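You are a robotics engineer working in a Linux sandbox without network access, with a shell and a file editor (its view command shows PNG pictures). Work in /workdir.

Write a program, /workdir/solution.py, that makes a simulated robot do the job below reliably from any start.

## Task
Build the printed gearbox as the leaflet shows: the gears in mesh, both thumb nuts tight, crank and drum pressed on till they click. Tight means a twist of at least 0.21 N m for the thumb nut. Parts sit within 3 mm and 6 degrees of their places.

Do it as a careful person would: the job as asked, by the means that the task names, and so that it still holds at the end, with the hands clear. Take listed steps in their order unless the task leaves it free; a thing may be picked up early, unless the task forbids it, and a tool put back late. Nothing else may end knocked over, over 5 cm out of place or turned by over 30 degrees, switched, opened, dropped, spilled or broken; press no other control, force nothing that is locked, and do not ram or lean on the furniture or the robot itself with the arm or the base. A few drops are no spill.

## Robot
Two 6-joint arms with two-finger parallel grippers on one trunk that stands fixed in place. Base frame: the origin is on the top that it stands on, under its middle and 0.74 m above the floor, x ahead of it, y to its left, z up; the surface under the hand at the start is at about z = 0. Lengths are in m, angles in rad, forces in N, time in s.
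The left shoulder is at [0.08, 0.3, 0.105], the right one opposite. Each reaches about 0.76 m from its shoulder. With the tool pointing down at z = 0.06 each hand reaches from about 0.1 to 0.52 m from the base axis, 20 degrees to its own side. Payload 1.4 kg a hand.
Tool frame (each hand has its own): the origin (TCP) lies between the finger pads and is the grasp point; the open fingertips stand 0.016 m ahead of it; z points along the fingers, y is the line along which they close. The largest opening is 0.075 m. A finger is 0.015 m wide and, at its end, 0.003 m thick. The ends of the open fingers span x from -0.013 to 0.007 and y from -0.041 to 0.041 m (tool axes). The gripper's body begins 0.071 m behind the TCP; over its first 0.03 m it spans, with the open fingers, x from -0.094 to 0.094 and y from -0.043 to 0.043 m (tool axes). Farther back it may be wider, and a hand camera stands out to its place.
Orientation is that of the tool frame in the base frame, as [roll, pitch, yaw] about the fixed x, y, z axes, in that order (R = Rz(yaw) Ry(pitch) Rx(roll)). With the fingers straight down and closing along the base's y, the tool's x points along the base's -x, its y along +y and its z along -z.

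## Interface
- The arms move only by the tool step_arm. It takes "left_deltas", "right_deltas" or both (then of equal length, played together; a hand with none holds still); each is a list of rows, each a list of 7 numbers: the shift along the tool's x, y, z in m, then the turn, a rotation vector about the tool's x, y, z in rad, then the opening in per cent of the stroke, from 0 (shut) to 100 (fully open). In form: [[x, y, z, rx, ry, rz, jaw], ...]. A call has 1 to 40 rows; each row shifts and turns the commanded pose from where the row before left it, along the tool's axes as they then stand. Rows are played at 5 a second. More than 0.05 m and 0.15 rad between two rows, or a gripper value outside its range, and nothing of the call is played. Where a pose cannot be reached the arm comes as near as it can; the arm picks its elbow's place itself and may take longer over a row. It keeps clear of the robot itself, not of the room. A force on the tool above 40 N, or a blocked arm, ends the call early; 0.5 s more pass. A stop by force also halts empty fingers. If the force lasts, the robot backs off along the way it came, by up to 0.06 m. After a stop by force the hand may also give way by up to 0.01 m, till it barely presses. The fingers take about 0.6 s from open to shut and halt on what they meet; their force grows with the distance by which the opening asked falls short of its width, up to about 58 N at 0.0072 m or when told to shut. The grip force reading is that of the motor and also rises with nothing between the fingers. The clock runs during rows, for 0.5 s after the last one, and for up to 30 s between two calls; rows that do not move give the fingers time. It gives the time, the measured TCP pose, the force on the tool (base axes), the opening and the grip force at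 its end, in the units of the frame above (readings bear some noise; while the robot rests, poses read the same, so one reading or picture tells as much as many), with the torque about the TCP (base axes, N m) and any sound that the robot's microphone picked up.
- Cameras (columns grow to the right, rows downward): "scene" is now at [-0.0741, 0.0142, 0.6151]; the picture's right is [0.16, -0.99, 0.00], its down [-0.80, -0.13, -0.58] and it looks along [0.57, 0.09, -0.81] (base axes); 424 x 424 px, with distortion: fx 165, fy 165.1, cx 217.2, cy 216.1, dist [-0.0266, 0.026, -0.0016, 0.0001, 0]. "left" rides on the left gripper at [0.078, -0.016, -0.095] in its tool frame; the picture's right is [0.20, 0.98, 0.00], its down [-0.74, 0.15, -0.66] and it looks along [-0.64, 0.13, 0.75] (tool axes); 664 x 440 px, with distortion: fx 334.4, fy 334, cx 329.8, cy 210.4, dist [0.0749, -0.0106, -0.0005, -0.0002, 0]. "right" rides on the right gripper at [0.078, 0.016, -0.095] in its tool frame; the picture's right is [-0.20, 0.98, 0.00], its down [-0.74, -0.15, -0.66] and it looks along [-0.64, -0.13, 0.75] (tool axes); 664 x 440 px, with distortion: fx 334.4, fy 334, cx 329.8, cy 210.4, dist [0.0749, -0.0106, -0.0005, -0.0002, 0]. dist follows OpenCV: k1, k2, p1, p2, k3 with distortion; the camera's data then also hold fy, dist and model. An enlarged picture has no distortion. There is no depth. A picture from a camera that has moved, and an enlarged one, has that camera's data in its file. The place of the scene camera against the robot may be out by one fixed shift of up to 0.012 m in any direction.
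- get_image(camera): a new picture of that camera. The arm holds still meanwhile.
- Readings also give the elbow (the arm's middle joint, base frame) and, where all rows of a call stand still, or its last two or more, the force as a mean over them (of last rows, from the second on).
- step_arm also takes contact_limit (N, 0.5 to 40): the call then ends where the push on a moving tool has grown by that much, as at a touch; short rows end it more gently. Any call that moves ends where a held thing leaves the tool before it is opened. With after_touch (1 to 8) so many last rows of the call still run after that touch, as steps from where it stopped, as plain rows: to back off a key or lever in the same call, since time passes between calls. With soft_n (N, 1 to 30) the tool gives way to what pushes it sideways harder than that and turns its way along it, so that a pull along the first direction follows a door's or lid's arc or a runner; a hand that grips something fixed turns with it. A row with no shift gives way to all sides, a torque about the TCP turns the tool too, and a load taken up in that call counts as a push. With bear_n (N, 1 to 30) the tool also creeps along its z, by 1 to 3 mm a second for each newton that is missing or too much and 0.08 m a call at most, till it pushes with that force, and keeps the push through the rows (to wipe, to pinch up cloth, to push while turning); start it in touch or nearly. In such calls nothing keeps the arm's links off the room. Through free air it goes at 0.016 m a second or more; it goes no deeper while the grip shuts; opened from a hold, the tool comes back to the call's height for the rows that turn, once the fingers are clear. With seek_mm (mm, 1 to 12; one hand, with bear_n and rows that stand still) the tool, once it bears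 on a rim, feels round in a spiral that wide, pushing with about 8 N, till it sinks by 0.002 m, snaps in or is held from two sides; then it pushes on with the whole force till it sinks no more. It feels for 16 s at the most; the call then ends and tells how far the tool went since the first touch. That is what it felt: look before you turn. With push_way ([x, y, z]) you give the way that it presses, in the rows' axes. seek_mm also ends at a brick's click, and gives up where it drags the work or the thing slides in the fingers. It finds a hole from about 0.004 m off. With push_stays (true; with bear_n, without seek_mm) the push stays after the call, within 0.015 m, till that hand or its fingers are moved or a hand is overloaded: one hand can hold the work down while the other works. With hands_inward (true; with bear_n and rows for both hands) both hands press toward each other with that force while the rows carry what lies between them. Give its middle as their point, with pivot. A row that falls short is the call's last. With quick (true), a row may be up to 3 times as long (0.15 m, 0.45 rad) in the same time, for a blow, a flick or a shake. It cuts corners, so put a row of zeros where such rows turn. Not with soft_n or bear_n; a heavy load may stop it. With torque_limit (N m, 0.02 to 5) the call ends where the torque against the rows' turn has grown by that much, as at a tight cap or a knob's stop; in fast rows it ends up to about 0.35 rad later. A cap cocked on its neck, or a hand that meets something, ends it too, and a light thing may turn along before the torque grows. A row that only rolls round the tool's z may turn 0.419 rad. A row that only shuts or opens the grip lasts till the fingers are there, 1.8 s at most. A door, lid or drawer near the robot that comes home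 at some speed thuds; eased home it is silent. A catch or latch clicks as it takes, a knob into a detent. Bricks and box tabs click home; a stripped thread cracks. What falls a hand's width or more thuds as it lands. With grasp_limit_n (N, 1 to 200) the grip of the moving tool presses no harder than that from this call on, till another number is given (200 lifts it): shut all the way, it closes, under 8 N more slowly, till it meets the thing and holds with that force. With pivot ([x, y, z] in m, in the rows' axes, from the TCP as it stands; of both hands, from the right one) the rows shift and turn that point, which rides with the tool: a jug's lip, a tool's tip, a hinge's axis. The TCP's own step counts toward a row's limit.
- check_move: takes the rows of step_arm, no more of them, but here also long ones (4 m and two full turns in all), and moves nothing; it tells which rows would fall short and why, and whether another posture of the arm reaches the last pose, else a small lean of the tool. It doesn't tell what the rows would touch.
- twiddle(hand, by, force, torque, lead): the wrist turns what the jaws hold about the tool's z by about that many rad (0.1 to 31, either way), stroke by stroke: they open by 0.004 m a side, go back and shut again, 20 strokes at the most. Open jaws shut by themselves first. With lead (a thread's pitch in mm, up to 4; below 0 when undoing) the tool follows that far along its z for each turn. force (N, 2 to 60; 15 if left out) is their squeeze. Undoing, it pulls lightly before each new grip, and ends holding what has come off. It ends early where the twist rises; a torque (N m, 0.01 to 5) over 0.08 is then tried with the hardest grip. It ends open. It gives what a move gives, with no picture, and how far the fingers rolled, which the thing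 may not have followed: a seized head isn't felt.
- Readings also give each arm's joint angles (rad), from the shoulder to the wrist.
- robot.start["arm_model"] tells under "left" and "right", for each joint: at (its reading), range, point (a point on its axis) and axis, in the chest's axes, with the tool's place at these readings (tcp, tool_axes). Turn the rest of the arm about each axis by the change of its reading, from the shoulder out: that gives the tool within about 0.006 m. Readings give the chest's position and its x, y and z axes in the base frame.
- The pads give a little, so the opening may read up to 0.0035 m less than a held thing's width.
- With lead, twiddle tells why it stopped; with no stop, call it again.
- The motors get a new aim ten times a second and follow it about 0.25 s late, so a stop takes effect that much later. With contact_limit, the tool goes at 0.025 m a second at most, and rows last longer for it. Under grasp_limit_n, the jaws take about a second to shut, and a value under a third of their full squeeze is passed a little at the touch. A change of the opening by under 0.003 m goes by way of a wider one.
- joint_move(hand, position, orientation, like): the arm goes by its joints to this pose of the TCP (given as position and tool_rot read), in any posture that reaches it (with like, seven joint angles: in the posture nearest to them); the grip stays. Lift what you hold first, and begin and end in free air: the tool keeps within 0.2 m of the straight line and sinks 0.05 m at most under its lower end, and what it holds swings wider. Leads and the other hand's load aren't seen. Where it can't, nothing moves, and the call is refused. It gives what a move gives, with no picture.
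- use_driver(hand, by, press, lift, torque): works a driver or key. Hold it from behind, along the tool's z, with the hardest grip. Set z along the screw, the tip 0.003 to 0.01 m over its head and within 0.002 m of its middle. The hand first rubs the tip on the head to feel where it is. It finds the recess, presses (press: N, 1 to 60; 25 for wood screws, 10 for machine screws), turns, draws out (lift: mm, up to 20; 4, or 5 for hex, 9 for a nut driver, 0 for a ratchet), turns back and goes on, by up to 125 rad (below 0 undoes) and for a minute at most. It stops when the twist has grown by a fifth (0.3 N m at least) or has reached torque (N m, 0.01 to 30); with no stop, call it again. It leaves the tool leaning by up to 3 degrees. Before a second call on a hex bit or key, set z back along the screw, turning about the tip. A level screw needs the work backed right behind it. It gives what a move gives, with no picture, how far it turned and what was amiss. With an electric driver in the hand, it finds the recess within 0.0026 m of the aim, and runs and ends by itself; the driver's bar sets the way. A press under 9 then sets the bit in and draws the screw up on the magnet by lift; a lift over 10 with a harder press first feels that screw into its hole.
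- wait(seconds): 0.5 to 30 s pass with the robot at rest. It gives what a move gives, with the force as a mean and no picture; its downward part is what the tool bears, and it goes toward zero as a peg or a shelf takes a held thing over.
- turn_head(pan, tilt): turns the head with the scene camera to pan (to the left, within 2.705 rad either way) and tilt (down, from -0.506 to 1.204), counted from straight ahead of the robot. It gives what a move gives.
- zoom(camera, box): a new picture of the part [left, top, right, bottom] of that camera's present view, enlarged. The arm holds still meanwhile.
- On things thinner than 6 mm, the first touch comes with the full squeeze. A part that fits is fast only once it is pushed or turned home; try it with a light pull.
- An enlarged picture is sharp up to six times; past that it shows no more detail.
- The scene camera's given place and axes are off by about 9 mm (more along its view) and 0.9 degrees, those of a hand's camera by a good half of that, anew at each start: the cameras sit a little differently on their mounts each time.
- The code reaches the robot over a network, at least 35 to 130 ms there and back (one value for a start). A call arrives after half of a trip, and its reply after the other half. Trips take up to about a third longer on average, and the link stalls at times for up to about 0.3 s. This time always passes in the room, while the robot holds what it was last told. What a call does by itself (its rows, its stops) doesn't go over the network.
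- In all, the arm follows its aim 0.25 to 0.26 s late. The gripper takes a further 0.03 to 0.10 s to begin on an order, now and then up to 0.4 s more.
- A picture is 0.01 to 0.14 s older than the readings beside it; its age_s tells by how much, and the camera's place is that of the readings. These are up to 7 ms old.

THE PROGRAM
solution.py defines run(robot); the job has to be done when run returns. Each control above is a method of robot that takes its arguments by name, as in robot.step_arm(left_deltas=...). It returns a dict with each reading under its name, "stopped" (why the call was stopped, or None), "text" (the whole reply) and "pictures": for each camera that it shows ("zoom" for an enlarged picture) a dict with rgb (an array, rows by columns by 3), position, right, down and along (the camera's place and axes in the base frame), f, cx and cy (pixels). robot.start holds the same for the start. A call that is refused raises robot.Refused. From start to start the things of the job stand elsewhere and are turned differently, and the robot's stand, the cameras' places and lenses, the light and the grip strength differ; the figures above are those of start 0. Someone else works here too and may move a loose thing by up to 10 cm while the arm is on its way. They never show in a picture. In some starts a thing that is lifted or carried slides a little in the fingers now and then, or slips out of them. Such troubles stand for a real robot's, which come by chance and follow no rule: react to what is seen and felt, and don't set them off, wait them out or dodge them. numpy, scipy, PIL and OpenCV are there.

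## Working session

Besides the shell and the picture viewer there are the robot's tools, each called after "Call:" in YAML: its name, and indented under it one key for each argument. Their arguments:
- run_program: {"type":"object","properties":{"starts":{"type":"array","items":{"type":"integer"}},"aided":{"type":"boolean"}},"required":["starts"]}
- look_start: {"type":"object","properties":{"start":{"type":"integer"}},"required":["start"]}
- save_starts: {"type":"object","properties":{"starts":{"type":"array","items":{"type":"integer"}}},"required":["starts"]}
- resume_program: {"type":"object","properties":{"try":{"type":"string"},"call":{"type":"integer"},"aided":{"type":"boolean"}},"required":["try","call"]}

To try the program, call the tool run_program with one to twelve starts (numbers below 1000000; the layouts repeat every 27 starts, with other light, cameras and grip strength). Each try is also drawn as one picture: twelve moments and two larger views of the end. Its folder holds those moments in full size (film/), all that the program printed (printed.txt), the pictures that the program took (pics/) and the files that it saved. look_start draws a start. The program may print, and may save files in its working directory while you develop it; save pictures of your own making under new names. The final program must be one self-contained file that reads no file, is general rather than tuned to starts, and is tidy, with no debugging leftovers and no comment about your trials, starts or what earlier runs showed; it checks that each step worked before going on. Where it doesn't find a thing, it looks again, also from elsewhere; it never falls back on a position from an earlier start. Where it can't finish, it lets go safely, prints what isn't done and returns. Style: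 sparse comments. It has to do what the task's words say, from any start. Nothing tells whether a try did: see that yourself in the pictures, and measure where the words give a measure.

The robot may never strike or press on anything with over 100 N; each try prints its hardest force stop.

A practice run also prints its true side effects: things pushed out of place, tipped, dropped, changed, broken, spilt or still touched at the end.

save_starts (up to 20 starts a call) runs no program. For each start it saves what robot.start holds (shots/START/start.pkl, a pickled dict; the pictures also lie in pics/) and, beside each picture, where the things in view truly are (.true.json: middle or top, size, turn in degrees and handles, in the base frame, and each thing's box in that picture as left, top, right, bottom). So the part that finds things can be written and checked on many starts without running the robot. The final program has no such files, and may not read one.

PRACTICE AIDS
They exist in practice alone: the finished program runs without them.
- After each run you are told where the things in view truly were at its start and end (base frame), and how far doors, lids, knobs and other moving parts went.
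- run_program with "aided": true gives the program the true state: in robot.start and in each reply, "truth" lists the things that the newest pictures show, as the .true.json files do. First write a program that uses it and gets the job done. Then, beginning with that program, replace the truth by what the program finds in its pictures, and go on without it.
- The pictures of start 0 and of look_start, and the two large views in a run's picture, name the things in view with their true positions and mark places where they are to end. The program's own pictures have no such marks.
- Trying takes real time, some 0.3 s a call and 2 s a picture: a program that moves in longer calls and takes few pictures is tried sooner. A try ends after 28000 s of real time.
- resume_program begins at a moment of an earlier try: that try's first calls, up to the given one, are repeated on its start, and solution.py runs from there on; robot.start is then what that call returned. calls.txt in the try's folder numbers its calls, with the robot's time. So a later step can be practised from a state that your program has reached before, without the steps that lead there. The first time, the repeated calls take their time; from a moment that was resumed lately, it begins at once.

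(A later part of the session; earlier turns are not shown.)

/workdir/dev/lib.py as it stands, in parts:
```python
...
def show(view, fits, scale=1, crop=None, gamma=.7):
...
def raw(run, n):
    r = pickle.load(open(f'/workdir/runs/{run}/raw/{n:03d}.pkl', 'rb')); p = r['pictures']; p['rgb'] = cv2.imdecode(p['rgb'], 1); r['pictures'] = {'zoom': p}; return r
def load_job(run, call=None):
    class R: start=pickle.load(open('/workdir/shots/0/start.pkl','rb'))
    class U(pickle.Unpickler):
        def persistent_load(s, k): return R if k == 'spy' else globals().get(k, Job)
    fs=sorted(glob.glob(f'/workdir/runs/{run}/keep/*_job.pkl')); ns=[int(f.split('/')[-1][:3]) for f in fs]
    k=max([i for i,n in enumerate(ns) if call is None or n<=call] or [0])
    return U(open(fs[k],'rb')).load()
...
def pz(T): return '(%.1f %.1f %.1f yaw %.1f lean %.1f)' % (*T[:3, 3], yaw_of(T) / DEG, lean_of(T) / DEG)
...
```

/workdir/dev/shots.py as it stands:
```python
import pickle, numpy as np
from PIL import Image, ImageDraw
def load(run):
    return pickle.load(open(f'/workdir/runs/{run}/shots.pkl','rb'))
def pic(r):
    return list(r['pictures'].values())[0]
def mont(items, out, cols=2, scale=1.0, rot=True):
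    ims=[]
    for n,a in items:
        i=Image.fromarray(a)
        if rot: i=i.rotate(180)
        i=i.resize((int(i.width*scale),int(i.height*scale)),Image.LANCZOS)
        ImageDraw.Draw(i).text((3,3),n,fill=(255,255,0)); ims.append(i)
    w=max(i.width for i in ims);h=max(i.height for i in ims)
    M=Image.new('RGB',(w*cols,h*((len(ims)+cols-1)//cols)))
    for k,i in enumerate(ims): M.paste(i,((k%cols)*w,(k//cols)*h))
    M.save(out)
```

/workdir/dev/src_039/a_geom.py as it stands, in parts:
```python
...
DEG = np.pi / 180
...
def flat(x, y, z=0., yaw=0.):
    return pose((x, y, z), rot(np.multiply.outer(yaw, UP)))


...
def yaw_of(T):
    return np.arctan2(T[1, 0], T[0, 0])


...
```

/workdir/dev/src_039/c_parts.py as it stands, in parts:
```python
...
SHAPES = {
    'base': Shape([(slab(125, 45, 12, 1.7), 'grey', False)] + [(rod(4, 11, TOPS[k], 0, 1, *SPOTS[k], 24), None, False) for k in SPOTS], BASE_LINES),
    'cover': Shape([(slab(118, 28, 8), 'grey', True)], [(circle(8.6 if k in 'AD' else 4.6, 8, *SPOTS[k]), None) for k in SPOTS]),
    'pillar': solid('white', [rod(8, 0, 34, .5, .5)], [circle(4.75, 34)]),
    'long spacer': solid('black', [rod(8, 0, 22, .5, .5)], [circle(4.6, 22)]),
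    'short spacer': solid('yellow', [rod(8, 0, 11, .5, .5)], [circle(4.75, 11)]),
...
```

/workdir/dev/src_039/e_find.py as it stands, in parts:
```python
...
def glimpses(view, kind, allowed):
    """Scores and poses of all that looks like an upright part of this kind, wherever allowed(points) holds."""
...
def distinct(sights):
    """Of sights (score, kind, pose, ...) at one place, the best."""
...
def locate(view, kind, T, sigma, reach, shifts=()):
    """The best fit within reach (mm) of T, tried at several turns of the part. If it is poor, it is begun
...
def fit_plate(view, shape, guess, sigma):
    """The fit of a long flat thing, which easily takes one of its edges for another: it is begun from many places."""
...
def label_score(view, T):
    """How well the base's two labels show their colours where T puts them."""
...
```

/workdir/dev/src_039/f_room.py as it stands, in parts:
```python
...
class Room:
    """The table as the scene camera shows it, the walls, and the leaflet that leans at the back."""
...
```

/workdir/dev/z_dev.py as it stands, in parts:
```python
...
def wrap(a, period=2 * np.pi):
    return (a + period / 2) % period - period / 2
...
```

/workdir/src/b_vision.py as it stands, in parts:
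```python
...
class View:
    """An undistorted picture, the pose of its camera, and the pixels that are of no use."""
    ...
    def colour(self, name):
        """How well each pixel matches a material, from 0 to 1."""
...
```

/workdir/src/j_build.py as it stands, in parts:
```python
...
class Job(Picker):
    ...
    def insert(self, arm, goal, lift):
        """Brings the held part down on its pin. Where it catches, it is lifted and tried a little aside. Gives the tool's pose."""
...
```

```bash
cd /workdir && cat > dev/t42.py <<'EOF'
import sys; sys.path.insert(0,'/workdir/dev')
from lib import *
run='040_start52'; job=load_job(run)
views=[View(raw(run,n)['pictures']['zoom'],np.float32(job.head.table)) for n in range(3,13)]
room=Room(views); ims=[]
for k,view in enumerate(views[1:]):
    g=[(score,'base',T) for score,T in glimpses(view,'base',room.allowed)]
    for s,_,T in distinct(g):
        for turn in (0,np.pi):
            fit=locate(view,'base',T@flat(0,0,0,turn),(1.2,1.2,4,10,10,10),12)
            print(k,round(float(s),2),pz(T),round(float(fit.share),2),round(float(fit.support),2),round(float(label_score(view,fit.T)),2),pz(fit.T))
            if k==0 and turn==0: ims.append(('f',show(view,[fit])))
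v=views[1]; ims.append(('g',np.dstack([(255*v.colour(c)).astype(np.uint8) for c in ('orange','green','grey')])))
mont(ims[-2:],'/workdir/pics/a.png',2,.9)
EOF
python3 dev/t42.py
```

```text
0 0.76 (347.8 88.5 0.0 yaw 96.0 lean 0.0) 0.6 0.25 0.0 (340.5 86.6 9.6 yaw 94.1 lean 1.5)
0 0.76 (347.8 88.5 0.0 yaw 96.0 lean 0.0) 0.85 0.24 0.99 (338.5 86.8 12.3 yaw -86.3 lean 1.9)
0 0.61 (473.3 63.2 0.0 yaw 90.0 lean 0.0) 0.38 0.13 0.0 (478.8 62.3 -10.5 yaw 91.0 lean 0.3)
0 0.61 (473.3 63.2 0.0 yaw 90.0 lean 0.0) 0.33 0.15 0.0 (478.7 62.3 -10.5 yaw -89.0 lean 0.2)
0 0.37 (388.5 159.5 0.0 yaw 162.0 lean 0.0) 0.09 0.06 0.0 (388.9 159.2 -0.2 yaw 161.7 lean 0.2)
0 0.37 (388.5 159.5 0.0 yaw 162.0 lean 0.0) 0.07 0.06 0.1 (387.5 159.1 -1.8 yaw -19.4 lean 0.3)
1 0.77 (-99.7 184.0 0.0 yaw 90.0 lean 0.0) 0.33 0.07 0.0 (-96.9 183.9 -1.1 yaw 90.3 lean 0.1)
1 0.77 (-99.7 184.0 0.0 yaw 90.0 lean 0.0) 0.5 0.05 nan (-96.9 184.3 -1.6 yaw -89.7 lean 0.2)
1 0.72 (103.1 338.3 0.0 yaw 66.0 lean 0.0) 0.09 0.07 0.0 (101.6 336.2 -1.4 yaw 65.9 lean 0.0)
1 0.72 (103.1 338.3 0.0 yaw 66.0 lean 0.0) 0.11 0.1 0.0 (102.5 339.4 0.3 yaw -114.8 lean 0.2)
1 0.67 (-51.0 -22.9 -0.0 yaw 24.0 lean 0.0) 0.14 0.07 0.0 (-50.6 -22.9 -1.6 yaw 24.5 lean 0.2)
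1 0.67 (-51.0 -22.9 -0.0 yaw 24.0 lean 0.0) 0.14 0.06 0.0 (-50.4 -24.5 -1.0 yaw -155.2 lean 0.2)
1 0.47 (44.2 -63.8 0.0 yaw 108.0 lean 0.0) 0.19 0.07 0.0 (43.4 -62.3 0.3 yaw 108.0 lean 0.2)
1 0.47 (44.2 -63.8 0.0 yaw 108.0 lean 0.0) 0.15 0.06 0.0 (42.9 -62.4 1.1 yaw -72.1 lean 0.0)
1 0.42 (82.7 261.0 0.0 yaw 96.0 lean 0.0) 0.11 0.11 0.0 (83.6 261.4 0.3 yaw 95.8 lean 0.1)
1 0.42 (82.7 261.0 0.0 yaw 96.0 lean 0.0) 0.15 0.12 0.0 (81.4 260.7 -0.7 yaw -85.7 lean 0.1)
1 0.33 (319.3 82.9 0.0 yaw 78.0 lean 0.0) 0.16 0.04 nan (321.2 85.3 0.5 yaw 79.6 lean 0.1)
1 0.33 (319.3 82.9 0.0 yaw 78.0 lean 0.0) 0.18 0.04 0.26 (324.2 84.7 2.0 yaw -100.5 lean 0.0)
2 0.73 (348.6 94.0 0.0 yaw 96.0 lean 0.0) 0.55 0.25 0.0 (344.8 94.6 3.6 yaw 94.0 lean 1.5)
2 0.73 (348.6 94.0 0.0 yaw 96.0 lean 0.0) 0.81 0.13 1.0 (338.5 91.6 11.5 yaw -85.9 lean 2.0)
2 0.61 (472.2 60.2 0.0 yaw 90.0 lean 0.0) 0.16 0.08 0.0 (478.6 62.1 -10.6 yaw 91.0 lean 0.2)
2 0.61 (472.2 60.2 0.0 yaw 90.0 lean 0.0) 0.13 0.1 0.0 (478.5 62.1 -10.5 yaw -89.0 lean 0.2)
3 0.56 (364.9 18.7 0.0 yaw 162.0 lean 0.0) 0.15 0.1 0.0 (363.3 17.7 -0.1 yaw 163.0 lean 0.0)
3 0.56 (364.9 18.7 0.0 yaw 162.0 lean 0.0) 0.14 0.08 0.0 (363.2 17.7 -0.4 yaw -17.0 lean 0.1)
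3 0.43 (427.5 -15.6 -0.0 yaw 156.0 lean 0.0) 0.07 0.05 0.0 (428.4 -16.1 0.7 yaw 155.6 lean 0.0)
3 0.43 (427.5 -15.6 -0.0 yaw 156.0 lean 0.0) 0.07 0.05 0.0 (426.2 -13.6 0.5 yaw -24.5 lean 0.2)
4 0.65 (112.4 440.5 0.0 yaw 102.0 lean 0.0) 0.11 0.04 0.0 (112.7 438.7 -0.7 yaw 101.6 lean 0.1)
4 0.65 (112.4 440.5 0.0 yaw 102.0 lean 0.0) 0.12 0.04 0.0 (113.2 438.7 -1.4 yaw -77.7 lean 0.1)
4 0.45 (102.6 317.6 0.0 yaw 78.0 lean 0.0) 0.05 0.06 0.0 (104.4 315.7 -1.4 yaw 78.2 lean 0.1)
4 0.45 (102.6 317.6 0.0 yaw 78.0 lean 0.0) 0.08 0.1 nan (104.7 318.3 -0.5 yaw -101.4 lean 0.3)
5 0.72 (-53.4 -23.1 0.0 yaw 18.0 lean 0.0) 0.09 0.06 0.0 (-53.3 -23.3 0.1 yaw 17.6 lean 0.1)
5 0.72 (-53.4 -23.1 0.0 yaw 18.0 lean 0.0) 0.13 0.04 0.0 (-53.5 -22.9 -0.6 yaw -161.4 lean 0.1)
5 0.62 (86.9 -328.1 0.0 yaw 90.0 lean 0.0) 0.34 0.13 0.0 (85.0 -326.5 2.1 yaw 90.0 lean 0.1)
5 0.62 (86.9 -328.1 0.0 yaw 90.0 lean 0.0) 0.26 0.15 0.0 (85.0 -326.9 0.5 yaw -89.4 lean 0.4)
5 0.6 (-99.7 -112.7 0.0 yaw 90.0 lean 0.0) 0.17 0.06 0.0 (-92.8 -111.1 0.1 yaw 90.4 lean 0.1)
5 0.6 (-99.7 -112.7 0.0 yaw 90.0 lean 0.0) 0.25 0.06 nan (-92.9 -111.1 0.4 yaw -89.6 lean 0.1)
5 0.46 (-93.2 -227.5 0.0 yaw 90.0 lean 0.0) 0.23 0.05 0.0 (-92.6 -226.9 0.3 yaw 90.1 lean 0.1)
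5 0.46 (-93.2 -227.5 0.0 yaw 90.0 lean 0.0) 0.34 0.05 nan (-92.5 -227.4 0.5 yaw -89.9 lean 0.1)
5 0.35 (85.4 -256.2 0.0 yaw 90.0 lean 0.0) 0.22 0.09 0.0 (85.7 -256.2 -1.4 yaw 89.8 lean 0.2)
5 0.35 (85.4 -256.2 0.0 yaw 90.0 lean 0.0) 0.19 0.09 0.0 (85.7 -254.1 -3.6 yaw -90.1 lean 0.1)
5 0.31 (-82.2 -297.0 0.0 yaw 84.0 lean 0.0) 0.07 0.04 0.0 (-88.6 -298.7 -0.9 yaw 84.0 lean 0.0)
5 0.31 (-82.2 -297.0 0.0 yaw 84.0 lean 0.0) 0.08 0.05 nan (-88.8 -300.0 -0.0 yaw -95.2 lean 0.0)
6 0.68 (-93.1 304.9 0.0 yaw 90.0 lean 0.0) 0.42 0.03 0.0 (-97.7 307.0 1.0 yaw 90.2 lean 0.0)
6 0.68 (-93.1 304.9 0.0 yaw 90.0 lean 0.0) 0.65 0.04 nan (-97.7 307.3 1.1 yaw -89.8 lean 0.2)
6 0.6 (-99.5 461.3 0.0 yaw 90.0 lean 0.0) 0.23 0.02 0.0 (-98.5 460.9 -0.4 yaw 90.4 lean 0.1)
6 0.6 (-99.5 461.3 0.0 yaw 90.0 lean 0.0) 0.39 0.03 nan (-98.5 460.7 -0.6 yaw -89.6 lean 0.0)
6 0.48 (82.5 254.0 0.0 yaw 90.0 lean 0.0) 0.29 0.12 0.0 (80.3 257.1 -2.7 yaw 89.8 lean 0.2)
6 0.48 (82.5 254.0 0.0 yaw 90.0 lean 0.0) 0.31 0.09 0.0 (79.6 255.9 1.0 yaw -90.3 lean 0.1)
6 0.47 (-58.0 233.6 0.0 yaw 108.0 lean 0.0) 0.03 0.03 0.0 (-60.9 233.6 0.1 yaw 107.8 lean 0.0)
6 0.47 (-58.0 233.6 0.0 yaw 108.0 lean 0.0) 0.03 0.02 nan (-61.0 234.0 0.1 yaw -72.7 lean 0.0)
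6 0.45 (93.0 330.1 0.0 yaw 66.0 lean 0.0) 0.08 0.07 0.0 (91.0 330.0 -0.6 yaw 65.9 lean 0.2)
6 0.45 (93.0 330.1 0.0 yaw 66.0 lean 0.0) 0.09 0.08 0.0 (91.4 331.3 -0.1 yaw -113.2 lean 0.2)
6 0.36 (79.2 433.6 0.0 yaw 132.0 lean 0.0) 0.2 0.09 0.0 (76.2 434.0 0.5 yaw 132.4 lean 0.0)
6 0.36 (79.2 433.6 0.0 yaw 132.0 lean 0.0) 0.18 0.11 0.0 (75.7 433.5 0.2 yaw -48.4 lean 0.2)
7 0.64 (371.2 -3.3 -0.0 yaw 168.0 lean 0.0) 0.11 0.07 nan (370.4 -2.0 -1.4 yaw 168.9 lean 0.2)
7 0.64 (371.2 -3.3 -0.0 yaw 168.0 lean 0.0) 0.09 0.08 0.0 (370.6 -1.8 -1.5 yaw -11.3 lean 0.1)
```

View /workdir/pics/a.png

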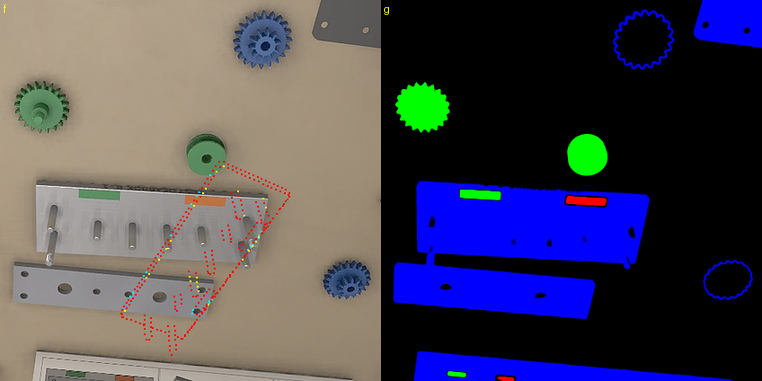

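```bash
cd /workdir && cat > dev/t43.py <<'EOF'
import sys; sys.path.insert(0,'/workdir/dev')
from lib import *
from multiprocessing import Pool
def one(run):
    job=load_job(run); tr=[t for t in raw(run,3)['truth'] if t['name']=='gearbox base'][0]; c=np.array(tr['centre'])*1e3
    views=[View(raw(run,n)['pictures']['zoom'],np.float32(job.head.table)) for n in range(3,13)]
    room=Room(views); true=[]; false=(0,0,0)
    for k,view in enumerate(views[1:5]):
        for s,_,T in distinct([(score,'base',T) for score,T in glimpses(view,'base',room.allowed) if score>.35]):
            for turn in (0,np.pi):
                G=T@flat(0,0,0,turn)
                fit=locate(view,'base',G,(1.2,1.2,4,10,10,10),12); lab=label_score(view,fit.T)
                if np.hypot(*(fit.T[:2,3]-c[:2]))<45 and abs(wrap(yaw_of(fit.T)/DEG-tr['yaw'],360))<10:
                    f2=fit_plate(view,SHAPES['base'],G,(1.2,1.2,4,12,12,12))
                    if not true: true.append('%d: %.2f %.2f %.2f %s | %.2f %.2f %.2f %s'%(k,fit.share,fit.support,lab,(fit.T[:3,3]-c*(1,1,0)).round(),f2.share,f2.support,label_score(view,f2.T),(f2.T[:3,3]-c*(1,1,0)).round()))
                elif lab==lab and lab*fit.share>false[0]*false[2]: false=(fit.share,fit.support,lab)
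    return run,true,np.round(false,2)
runs=[r.split('/')[-1] for r in sorted(glob.glob('/workdir/runs/03[478]_*')+glob.glob('/workdir/runs/040_*'))]
for r in Pool(2).map(one,runs): print(*r)
EOF
time python3 dev/t43.py
```

```text
multiprocessing.pool.RemoteTraceback: 
"""
Traceback (most recent call last):
  File "/workdir/dev/t43.py", line 13, in one
    if np.hypot(*(fit.T[:2,3]-c[:2]))<45 and abs(wrap(yaw_of(fit.T)/DEG-tr['yaw'],360))<10:
                                                 ^^^^
NameError: name 'wrap' is not defined
"""

The above exception was the direct cause of the following exception:

Traceback (most recent call last):
  File "/workdir/dev/t43.py", line 19, in <module>
    for r in Pool(2).map(one,runs): print(*r)
             ~~~~~~~~~~~^^^^^^^^^^
NameError: name 'wrap' is not defined

real	0m15.914s
user	0m24.634s
sys	0m0.834s
```

```bash
cd /workdir && echo "def wrap(a, period=2*np.pi): return (a + period / 2) % period - period / 2" >> dev/lib.py; time python3 dev/t43.py 2>&1 | tr -s ' ' | sed 's/_start//'
```

```text
multiprocessing.pool.RemoteTraceback: 
"""
Traceback (most recent call last):
 File "/workdir/dev/t43.py", line 5, in one
 job=load_job(run); tr=[t for t in raw(run,3)['truth'] if t['name']=='gearbox base'][0]; c=np.array(tr['centre'])*1e3
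 File "/workdir/dev/lib.py", line 34, in load_job
 return U(open(fs[k],'rb')).load()
 ~~^^^
IndexError: list index out of range
"""

The above exception was the direct cause of the following exception:

Traceback (most recent call last):
 File "/workdir/dev/t43.py", line 19, in <module>
 for r in Pool(2).map(one,runs): print(*r)
 ~~~~~~~~~~~^^^^^^^^^^
IndexError: list index out of range
real	4m46.883s
user	8m45.450s
sys	0m2.486s
```

```bash
cd /workdir && sed -i "s|^runs=\[\(.*\)\]$|runs=[\1 if glob.glob(r+'/keep/*_job.pkl')]|; s/Pool(2).map(one,runs): print(\*r)/Pool(2).imap(one,runs): print(*r,flush=True)/" dev/t43.py; time python3 dev/t43.py 2>&1 | tr -s ' ' | sed 's/_start//'
```

```text
03429 ['0: 0.96 0.57 1.00 [ 5. -10. 15.] | 0.96 0.57 1.00 [ 5. -10. 15.]'] [0 0 0]
03430 ['0: 0.97 0.59 1.00 [-15. 1. -1.] | 0.97 0.60 1.00 [-15. 1. -1.]'] [0 0 0]
03432 ['0: 0.99 0.62 1.00 [-3. 14. 1.] | 0.99 0.62 1.00 [-3. 14. 1.]'] [0 0 0]
03434 ['0: 0.97 0.62 1.00 [10. 11. -2.] | 0.97 0.63 1.00 [10. 11. -2.]'] [0.16 0.06 0. ]
03436 ['0: 0.97 0.61 1.00 [9. 0. 7.] | 0.97 0.61 1.00 [9. 0. 7.]'] [0 0 0]
03438 ['0: 0.98 0.62 1.00 [-9. -4. 4.] | 0.98 0.62 1.00 [-9. -4. 4.]'] [0.09 0.06 0.2 ]
03439 ['0: 0.90 0.45 1.00 [12. 1. 8.] | 0.60 0.54 1.00 [ 6. 0. 17.]'] [0 0 0]
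03441 ['0: 0.88 0.29 0.91 [30. 2. -8.] | 0.87 0.30 0.91 [ 31. 2. -10.]'] [0 0 0]
03442 ['0: 0.88 0.67 1.00 [ 7. 11. 4.] | 0.90 0.68 1.00 [ 7. 11. 4.]'] [0 0 0]
03754 ['0: 0.97 0.67 1.00 [-10. -0. 8.] | 0.97 0.67 1.00 [-10. -0. 8.]'] [0.17 0.05 0.15]
03757 ['0: 0.98 0.61 1.00 [-6. 4. 14.] | 0.99 0.62 1.00 [-6. 4. 15.]'] [0 0 0]
03759 ['0: 0.98 0.64 1.00 [-4. 13. 20.] | 0.98 0.65 1.00 [-4. 13. 20.]'] [0 0 0]
03761 ['0: 0.99 0.68 1.00 [-3. 13. -6.] | 0.99 0.68 1.00 [-3. 13. -6.]'] [0 0 0]
03763 ['0: 0.99 0.62 1.00 [ 5. -2. 1.] | 0.99 0.62 1.00 [ 5. -2. 1.]'] [0 0 0]
03766 ['0: 0.60 0.52 1.00 [-1. 0. 3.] | 0.62 0.53 1.00 [-1. 0. 3.]'] [0 0 0]
03768 ['0: 0.61 0.52 1.00 [-2. -2. 7.] | 0.62 0.55 1.00 [-2. -2. 8.]'] [0 0 0]
03770 ['0: 0.97 0.62 1.00 [ 7. 9. 12.] | 0.96 0.63 1.00 [ 7. 9. 12.]'] [0.11 0.09 0.15]
03881 ['0: 0.99 0.70 1.00 [ 4. 13. 15.] | 0.99 0.69 1.00 [ 4. 13. 15.]'] [0.08 0.06 0.12]
03882 ['0: 0.97 0.58 1.00 [-1. 11. 15.] | 0.99 0.59 1.00 [-1. 11. 15.]'] [0.22 0.06 0.13]
03883 ['0: 0.98 0.66 1.00 [23. -1. -3.] | 0.98 0.66 1.00 [23. -1. -3.]'] [0 0 0]
03884 ['0: 0.98 0.61 1.00 [-1. -2. -6.] | 0.99 0.62 1.00 [-1. -2. -6.]'] [0 0 0]
03886 ['0: 0.98 0.61 1.00 [19. -7. 4.] | 0.99 0.62 1.00 [19. -7. 4.]'] [0 0 0]
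03890 ['0: 0.96 0.62 1.00 [-9. 5. 12.] | 0.96 0.62 1.00 [-9. 5. 12.]'] [0 0 0]
03893 ['0: 0.93 0.45 1.00 [13. 4. 3.] | 0.63 0.54 1.00 [ 7. 3. 12.]'] [0 0 0]
03894 ['0: 1.00 0.64 1.00 [16. 11. 7.] | 0.99 0.64 1.00 [16. 11. 7.]'] [0 0 0]
03895 ['0: 0.70 0.19 1.00 [10. -9. 3.] | 0.90 0.42 1.00 [ 26. -7. -16.]'] [0 0 0]
03897 ['0: 0.95 0.57 1.00 [ -3. -11. -7.] | 0.96 0.59 1.00 [ -3. -10. -7.]'] [0.09 0.09 0.15]
04044 ['0: 0.94 0.59 1.00 [-4. 3. -5.] | 0.94 0.60 1.00 [-4. 3. -5.]'] [0 0 0]
04045 ['0: 0.67 0.57 1.00 [-9. -3. 6.] | 0.68 0.59 1.00 [-9. -3. 6.]'] [0 0 0]
04046 ['0: 0.94 0.57 1.00 [ -9. -10. 4.] | 0.94 0.58 1.00 [ -9. -10. 4.]'] [0 0 0]
04047 ['0: 0.98 0.61 1.00 [ 5. 10. -10.] | 0.98 0.61 1.00 [ 5. 10. -10.]'] [0 0 0]
04048 ['0: 0.99 0.66 1.00 [-5. 9. -7.] | 0.99 0.65 1.00 [-5. 9. -7.]'] [0 0 0]
04049 ['0: 0.99 0.57 1.00 [ 8. -3. -12.] | 0.99 0.56 1.00 [ 8. -3. -12.]'] [0 0 0]
04050 ['0: 0.96 0.59 1.00 [-16. 4. 22.] | 0.98 0.62 1.00 [-18. 4. 24.]'] [0 0 0]
04051 ['0: 0.97 0.57 1.00 [ 0. -7. 12.] | 0.98 0.57 1.00 [-0. -7. 13.]'] [0.08 0.06 0.15]
04052 ['0: 0.85 0.24 0.99 [19. 7. 12.] | 0.98 0.68 1.00 [10. 8. 24.]'] [0.07 0.06 0.1 ]
04053 ['0: 0.95 0.63 1.00 [ 22. 0. -11.] | 0.95 0.64 1.00 [ 22. 0. -11.]'] [0.44 0.14 0.21]
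real	4m28.539s
user	8m36.730s
sys	0m2.185s
```

```bash
cd /workdir; wc -l src/*.py; grep -n "def find_base" -A70 src/e_find.py
```

```text
   155 src/a_geom.py
   331 src/b_vision.py
    86 src/c_parts.py
   312 src/d_arm.py
   198 src/e_find.py
   109 src/f_room.py
   222 src/g_motion.py
   306 src/h_stock.py
   204 src/i_job.py
   255 src/j_build.py
  2178 total
115:def find_base(view, allowed):
116-    """The fit of the base in a view from afar, or None."""
117-    for _, _, T in distinct([(score, 'base', T) for score, T in glimpses(view, 'base', allowed) if score > .35]):
118-        for turn in (0, np.pi):
119-            fit = locate(view, 'base', T @ flat(0, 0, 0, turn), (1.2, 1.2, 4, 10, 10, 10), 12)
120-            if fit.share > .6 and fit.support > .3 and label_score(view, fit.T) > .4:
121-                return fit
122-
123-
124-def find_parts(view, kinds, allowed):
125-    """Sights (quality, kind, pose) of upright parts."""
126-    sights = []
127-    for kind in kinds:
128-        for score, _, T in distinct([(score, kind, T) for score, T in glimpses(view, kind, allowed) if score > .45]):
129-            fit = locate(view, kind, T, (1, 1, 10, 5, 5, 2), 8 if kind == 'cover' else 5)
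130-            sights.append((score * fit.share * min(fit.support / .3, 1), kind, upright(fit.T, 0)))
131-    return [sight for sight in sights if sight[0] > .4]
132-
133-
134-def find_again(view, kind, guess, lean, height):
135-    """The score and the fit of a part near a guessed pose, whose lean and height may be off by so much."""
136-    if kind == 'cover':
137-        fit = fit_plate(view, SHAPES[kind], guess, (lean, lean, 5, 15, 15, height + .5))
138-        return 1.4 * fit.support, fit
139-    guesses = spun(guess, middle_of(kind, guess), np.array([-12, 0, 12] if kind in TURNS else [0]) * DEG)
140-    sights = [glimpse(view, kind, guesses, 22, matcher) for matcher in {match, FALLEN_MATCH[COLOUR[kind]]}]
141-    sigma = (lean, lean, 10, *[max(5, 1.4 * height)] * 2, height)
142-    return max(((score, locate(view, kind, T, sigma, 4, [0])) for score, T in sights), key=lambda sight: sight[0] * sight[1].share)
143-
144-
145-def patches(view, kind, point):
146-    """Patches of a part's colour, as far away as point: how unlike the part each is in size, and the point under it."""
147-    mask = ((view.colour(COLOUR[kind]) > .5) & (view.blind == 0)).astype(np.uint8)
148-    for operation, mm in ((cv2.MORPH_OPEN, 2), (cv2.MORPH_CLOSE, 5)):
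149-        mask = cv2.morphologyEx(mask, operation, cv2.getStructuringElement(cv2.MORPH_ELLIPSE, (int(mm * view.scale(point)) | 1,) * 2))
150-    _, _, stats, centres = cv2.connectedComponentsWithStats(mask)
151-    points = view.ground(centres[1:], point[2])
152-    unlike = [abs(np.log(area / (1.2 * SHAPES[kind].radius * view.scale(X)) ** 2)) for area, X in zip(stats[1:, 4], points)]
153-    return list(zip(unlike, points))
154-
155-
156-def outlines(view, kind, points):
157-    """As patches, by the outline of a tube that stands or lies near one of the points."""
158-    rests = [resting(kind, R) for R in (np.eye(3), *rot(np.outer(np.arange(0, 180, 15) * DEG, UP)) @ rot((np.pi / 2, 0, 0)))]
159-    sights = [glimpse(view, kind, pose(X) @ rests, 15, match_edges) for X in points if view.usable(view.pixel(X), -20)]
160-    return [(4 * (.95 - score), middle_of(kind, T)) for score, _, T in distinct([(score, kind, T) for score, T in sights])]
161-
162-
163-def orientations(kind):
164-    """Rotations that sample all the ways in which a part may lie."""
165-    step, spins = (30, np.arange(0, 360, 30)) if kind == 'crank' else (15, [0])
166-    return Rotation.from_euler('ZYZ', [(yaw, lean, spin) for lean in range(0, 91 if kind in TUBES else 181, step) for spin in spins
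167-                                       for yaw in np.linspace(0, 360, int(360 * np.sin(lean * DEG) / step) + 1, endpoint=False)], degrees=True).as_matrix()
168-
169-
170-def any_pose(views, kind, point):
171-    """How surely, and in which pose, two views show a part that lies anyhow near a point."""
172-    middle, R, found, plain = SHAPES[kind].middle, orientations(kind), [], [0] * (COLOUR[kind] == 'white')
173-    seen = [[glimpse(view, kind, [T], 12, FALLEN_MATCH[COLOUR[kind]]) for view in views] for T in pose(point - R @ middle, R)]
174-    for k, ((_, A), (_, B)) in enumerate(sorted(seen, key=lambda pair: -pair[0][0] - pair[1][0])[:12]):
175-        order = -1 if k % 2 else 1
176-        (one, other), (A, B) = views[::order], (A, B)[::order]
177-        first = locate(one, kind, A, (10, 10, 15, 6, 6, 6), 4, plain)
178-        second = locate(other, kind, shifted(first.T, apply(B, middle) - apply(first.T, middle)), (2, 2, 10, 6, 6, 6), 4, plain)
179-        apart = np.linalg.norm((first.T - second.T)[:3, 2]) + np.linalg.norm(apply(first.T, middle) - apply(second.T, middle)) / 150
180-        found.append(((first.share + second.share) / 2 - apart, (first, second)[::order]))
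181-    quality, fits = max(found, key=lambda f: f[0])
182-    if kind in DISCS:
183-        twins = [locate(view, kind, fit.T @ pose(UP * 2 * DISCS[kind], rot((np.pi, 0, 0))), (2, 2, 3, 2, 2, 2), 2) for view, fit in zip(views, fits)]
184-        log('  twins', [(int(lean_of(f.T) / DEG), int(f.merit), round(float(underside(kind, f.T)), 1)) for f in (*fits, *twins)])  #DEV
185-        fits = max(fits, twins, key=lambda pair: sum(fit.merit + 8 * min(underside(kind, fit.T) + 3, 0) for fit in pair))
```

```bash
cd /workdir; cat dev/t43.py; cat dev/ed.py; ls dev | head -100
```

```text
import sys; sys.path.insert(0,'/workdir/dev')
from lib import *
from multiprocessing import Pool
def one(run):
    job=load_job(run); tr=[t for t in raw(run,3)['truth'] if t['name']=='gearbox base'][0]; c=np.array(tr['centre'])*1e3
    views=[View(raw(run,n)['pictures']['zoom'],np.float32(job.head.table)) for n in range(3,13)]
    room=Room(views); true=[]; false=(0,0,0)
    for k,view in enumerate(views[1:5]):
        for s,_,T in distinct([(score,'base',T) for score,T in glimpses(view,'base',room.allowed) if score>.35]):
            for turn in (0,np.pi):
                G=T@flat(0,0,0,turn)
                fit=locate(view,'base',G,(1.2,1.2,4,10,10,10),12); lab=label_score(view,fit.T)
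                if np.hypot(*(fit.T[:2,3]-c[:2]))<45 and abs(wrap(yaw_of(fit.T)/DEG-tr['yaw'],360))<10:
                    f2=fit_plate(view,SHAPES['base'],G,(1.2,1.2,4,12,12,12))
                    if not true: true.append('%d: %.2f %.2f %.2f %s | %.2f %.2f %.2f %s'%(k,fit.share,fit.support,lab,(fit.T[:3,3]-c*(1,1,0)).round(),f2.share,f2.support,label_score(view,f2.T),(f2.T[:3,3]-c*(1,1,0)).round()))
                elif lab==lab and lab*fit.share>false[0]*false[2]: false=(fit.share,fit.support,lab)
    return run,true,np.round(false,2)
runs=[r.split('/')[-1] for r in sorted(glob.glob('/workdir/runs/03[478]_*')+glob.glob('/workdir/runs/040_*')) if glob.glob(r+'/keep/*_job.pkl')]
for r in Pool(2).imap(one,runs): print(*r,flush=True)
def sub(p, *pairs):
    p='/workdir/'+p; s=open(p).read()
    for a,b in pairs:
        assert s.count(a)==1,(p,a,s.count(a))
        s=s.replace(a,b)
    open(p,'w').write(s)
def between(p, start, end, new):
    """replaces from start up to (not including) end; end None = to the end of the file"""
    p='/workdir/'+p; s=open(p).read(); assert s.count(start)==1,(p,start,s.count(start))
    i=s.index(start); j=len(s) if end is None else s.index(end,i+1)
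    open(p,'w').write(s[:i]+new+s[j:])
colstat.py
dr.sh
e1.py
e2.py
e3.py
e4.py
e5.py
ed.py
final_039.py
fold.py
grid.py
kin.py
lg.sh
lib.py
lint.py
m_arm.pkl
m_arm.py
m_arm2.py
m_base.pkl
m_base.py
m_base2.py
m_bundle.py
m_finger.py
m_k.py
m_parts.py
ov.sh
pmodels.py
rw.py
shots.py
sn.py
src_034
src_038
src_039
st_ins.py
st_ins2.py
t1.py
t10.py
t11.py
t12.py
t13.py
t14.py
t15.py
t16.py
t17.py
t18.py
t19.py
t2.py
t20.py
t21.py
t22.py
t23.py
t24.py
t25.py
t3.py
t30.py
t31.py
t32.py
t33.py
t34.py
t35.py
t36.py
t37.py
t38.py
t39.py
t4.py
t40.py
t41.py
t42.py
t43.py
t5.py
t6.py
t7.py
t8.py
t9.py
v1.py
v2.py
v3.py
vis0.py
x1.py
x10.py
x11.py
x12.py
x13.py
x14.py
x15.py
x16.py
x17.py
x18.py
x19.py
x2.py
x3.py
x4.py
x5.py
x6.py
x7.py
x8.py
x9.py
xlib.py
xlib2.py
z_dev.py
```

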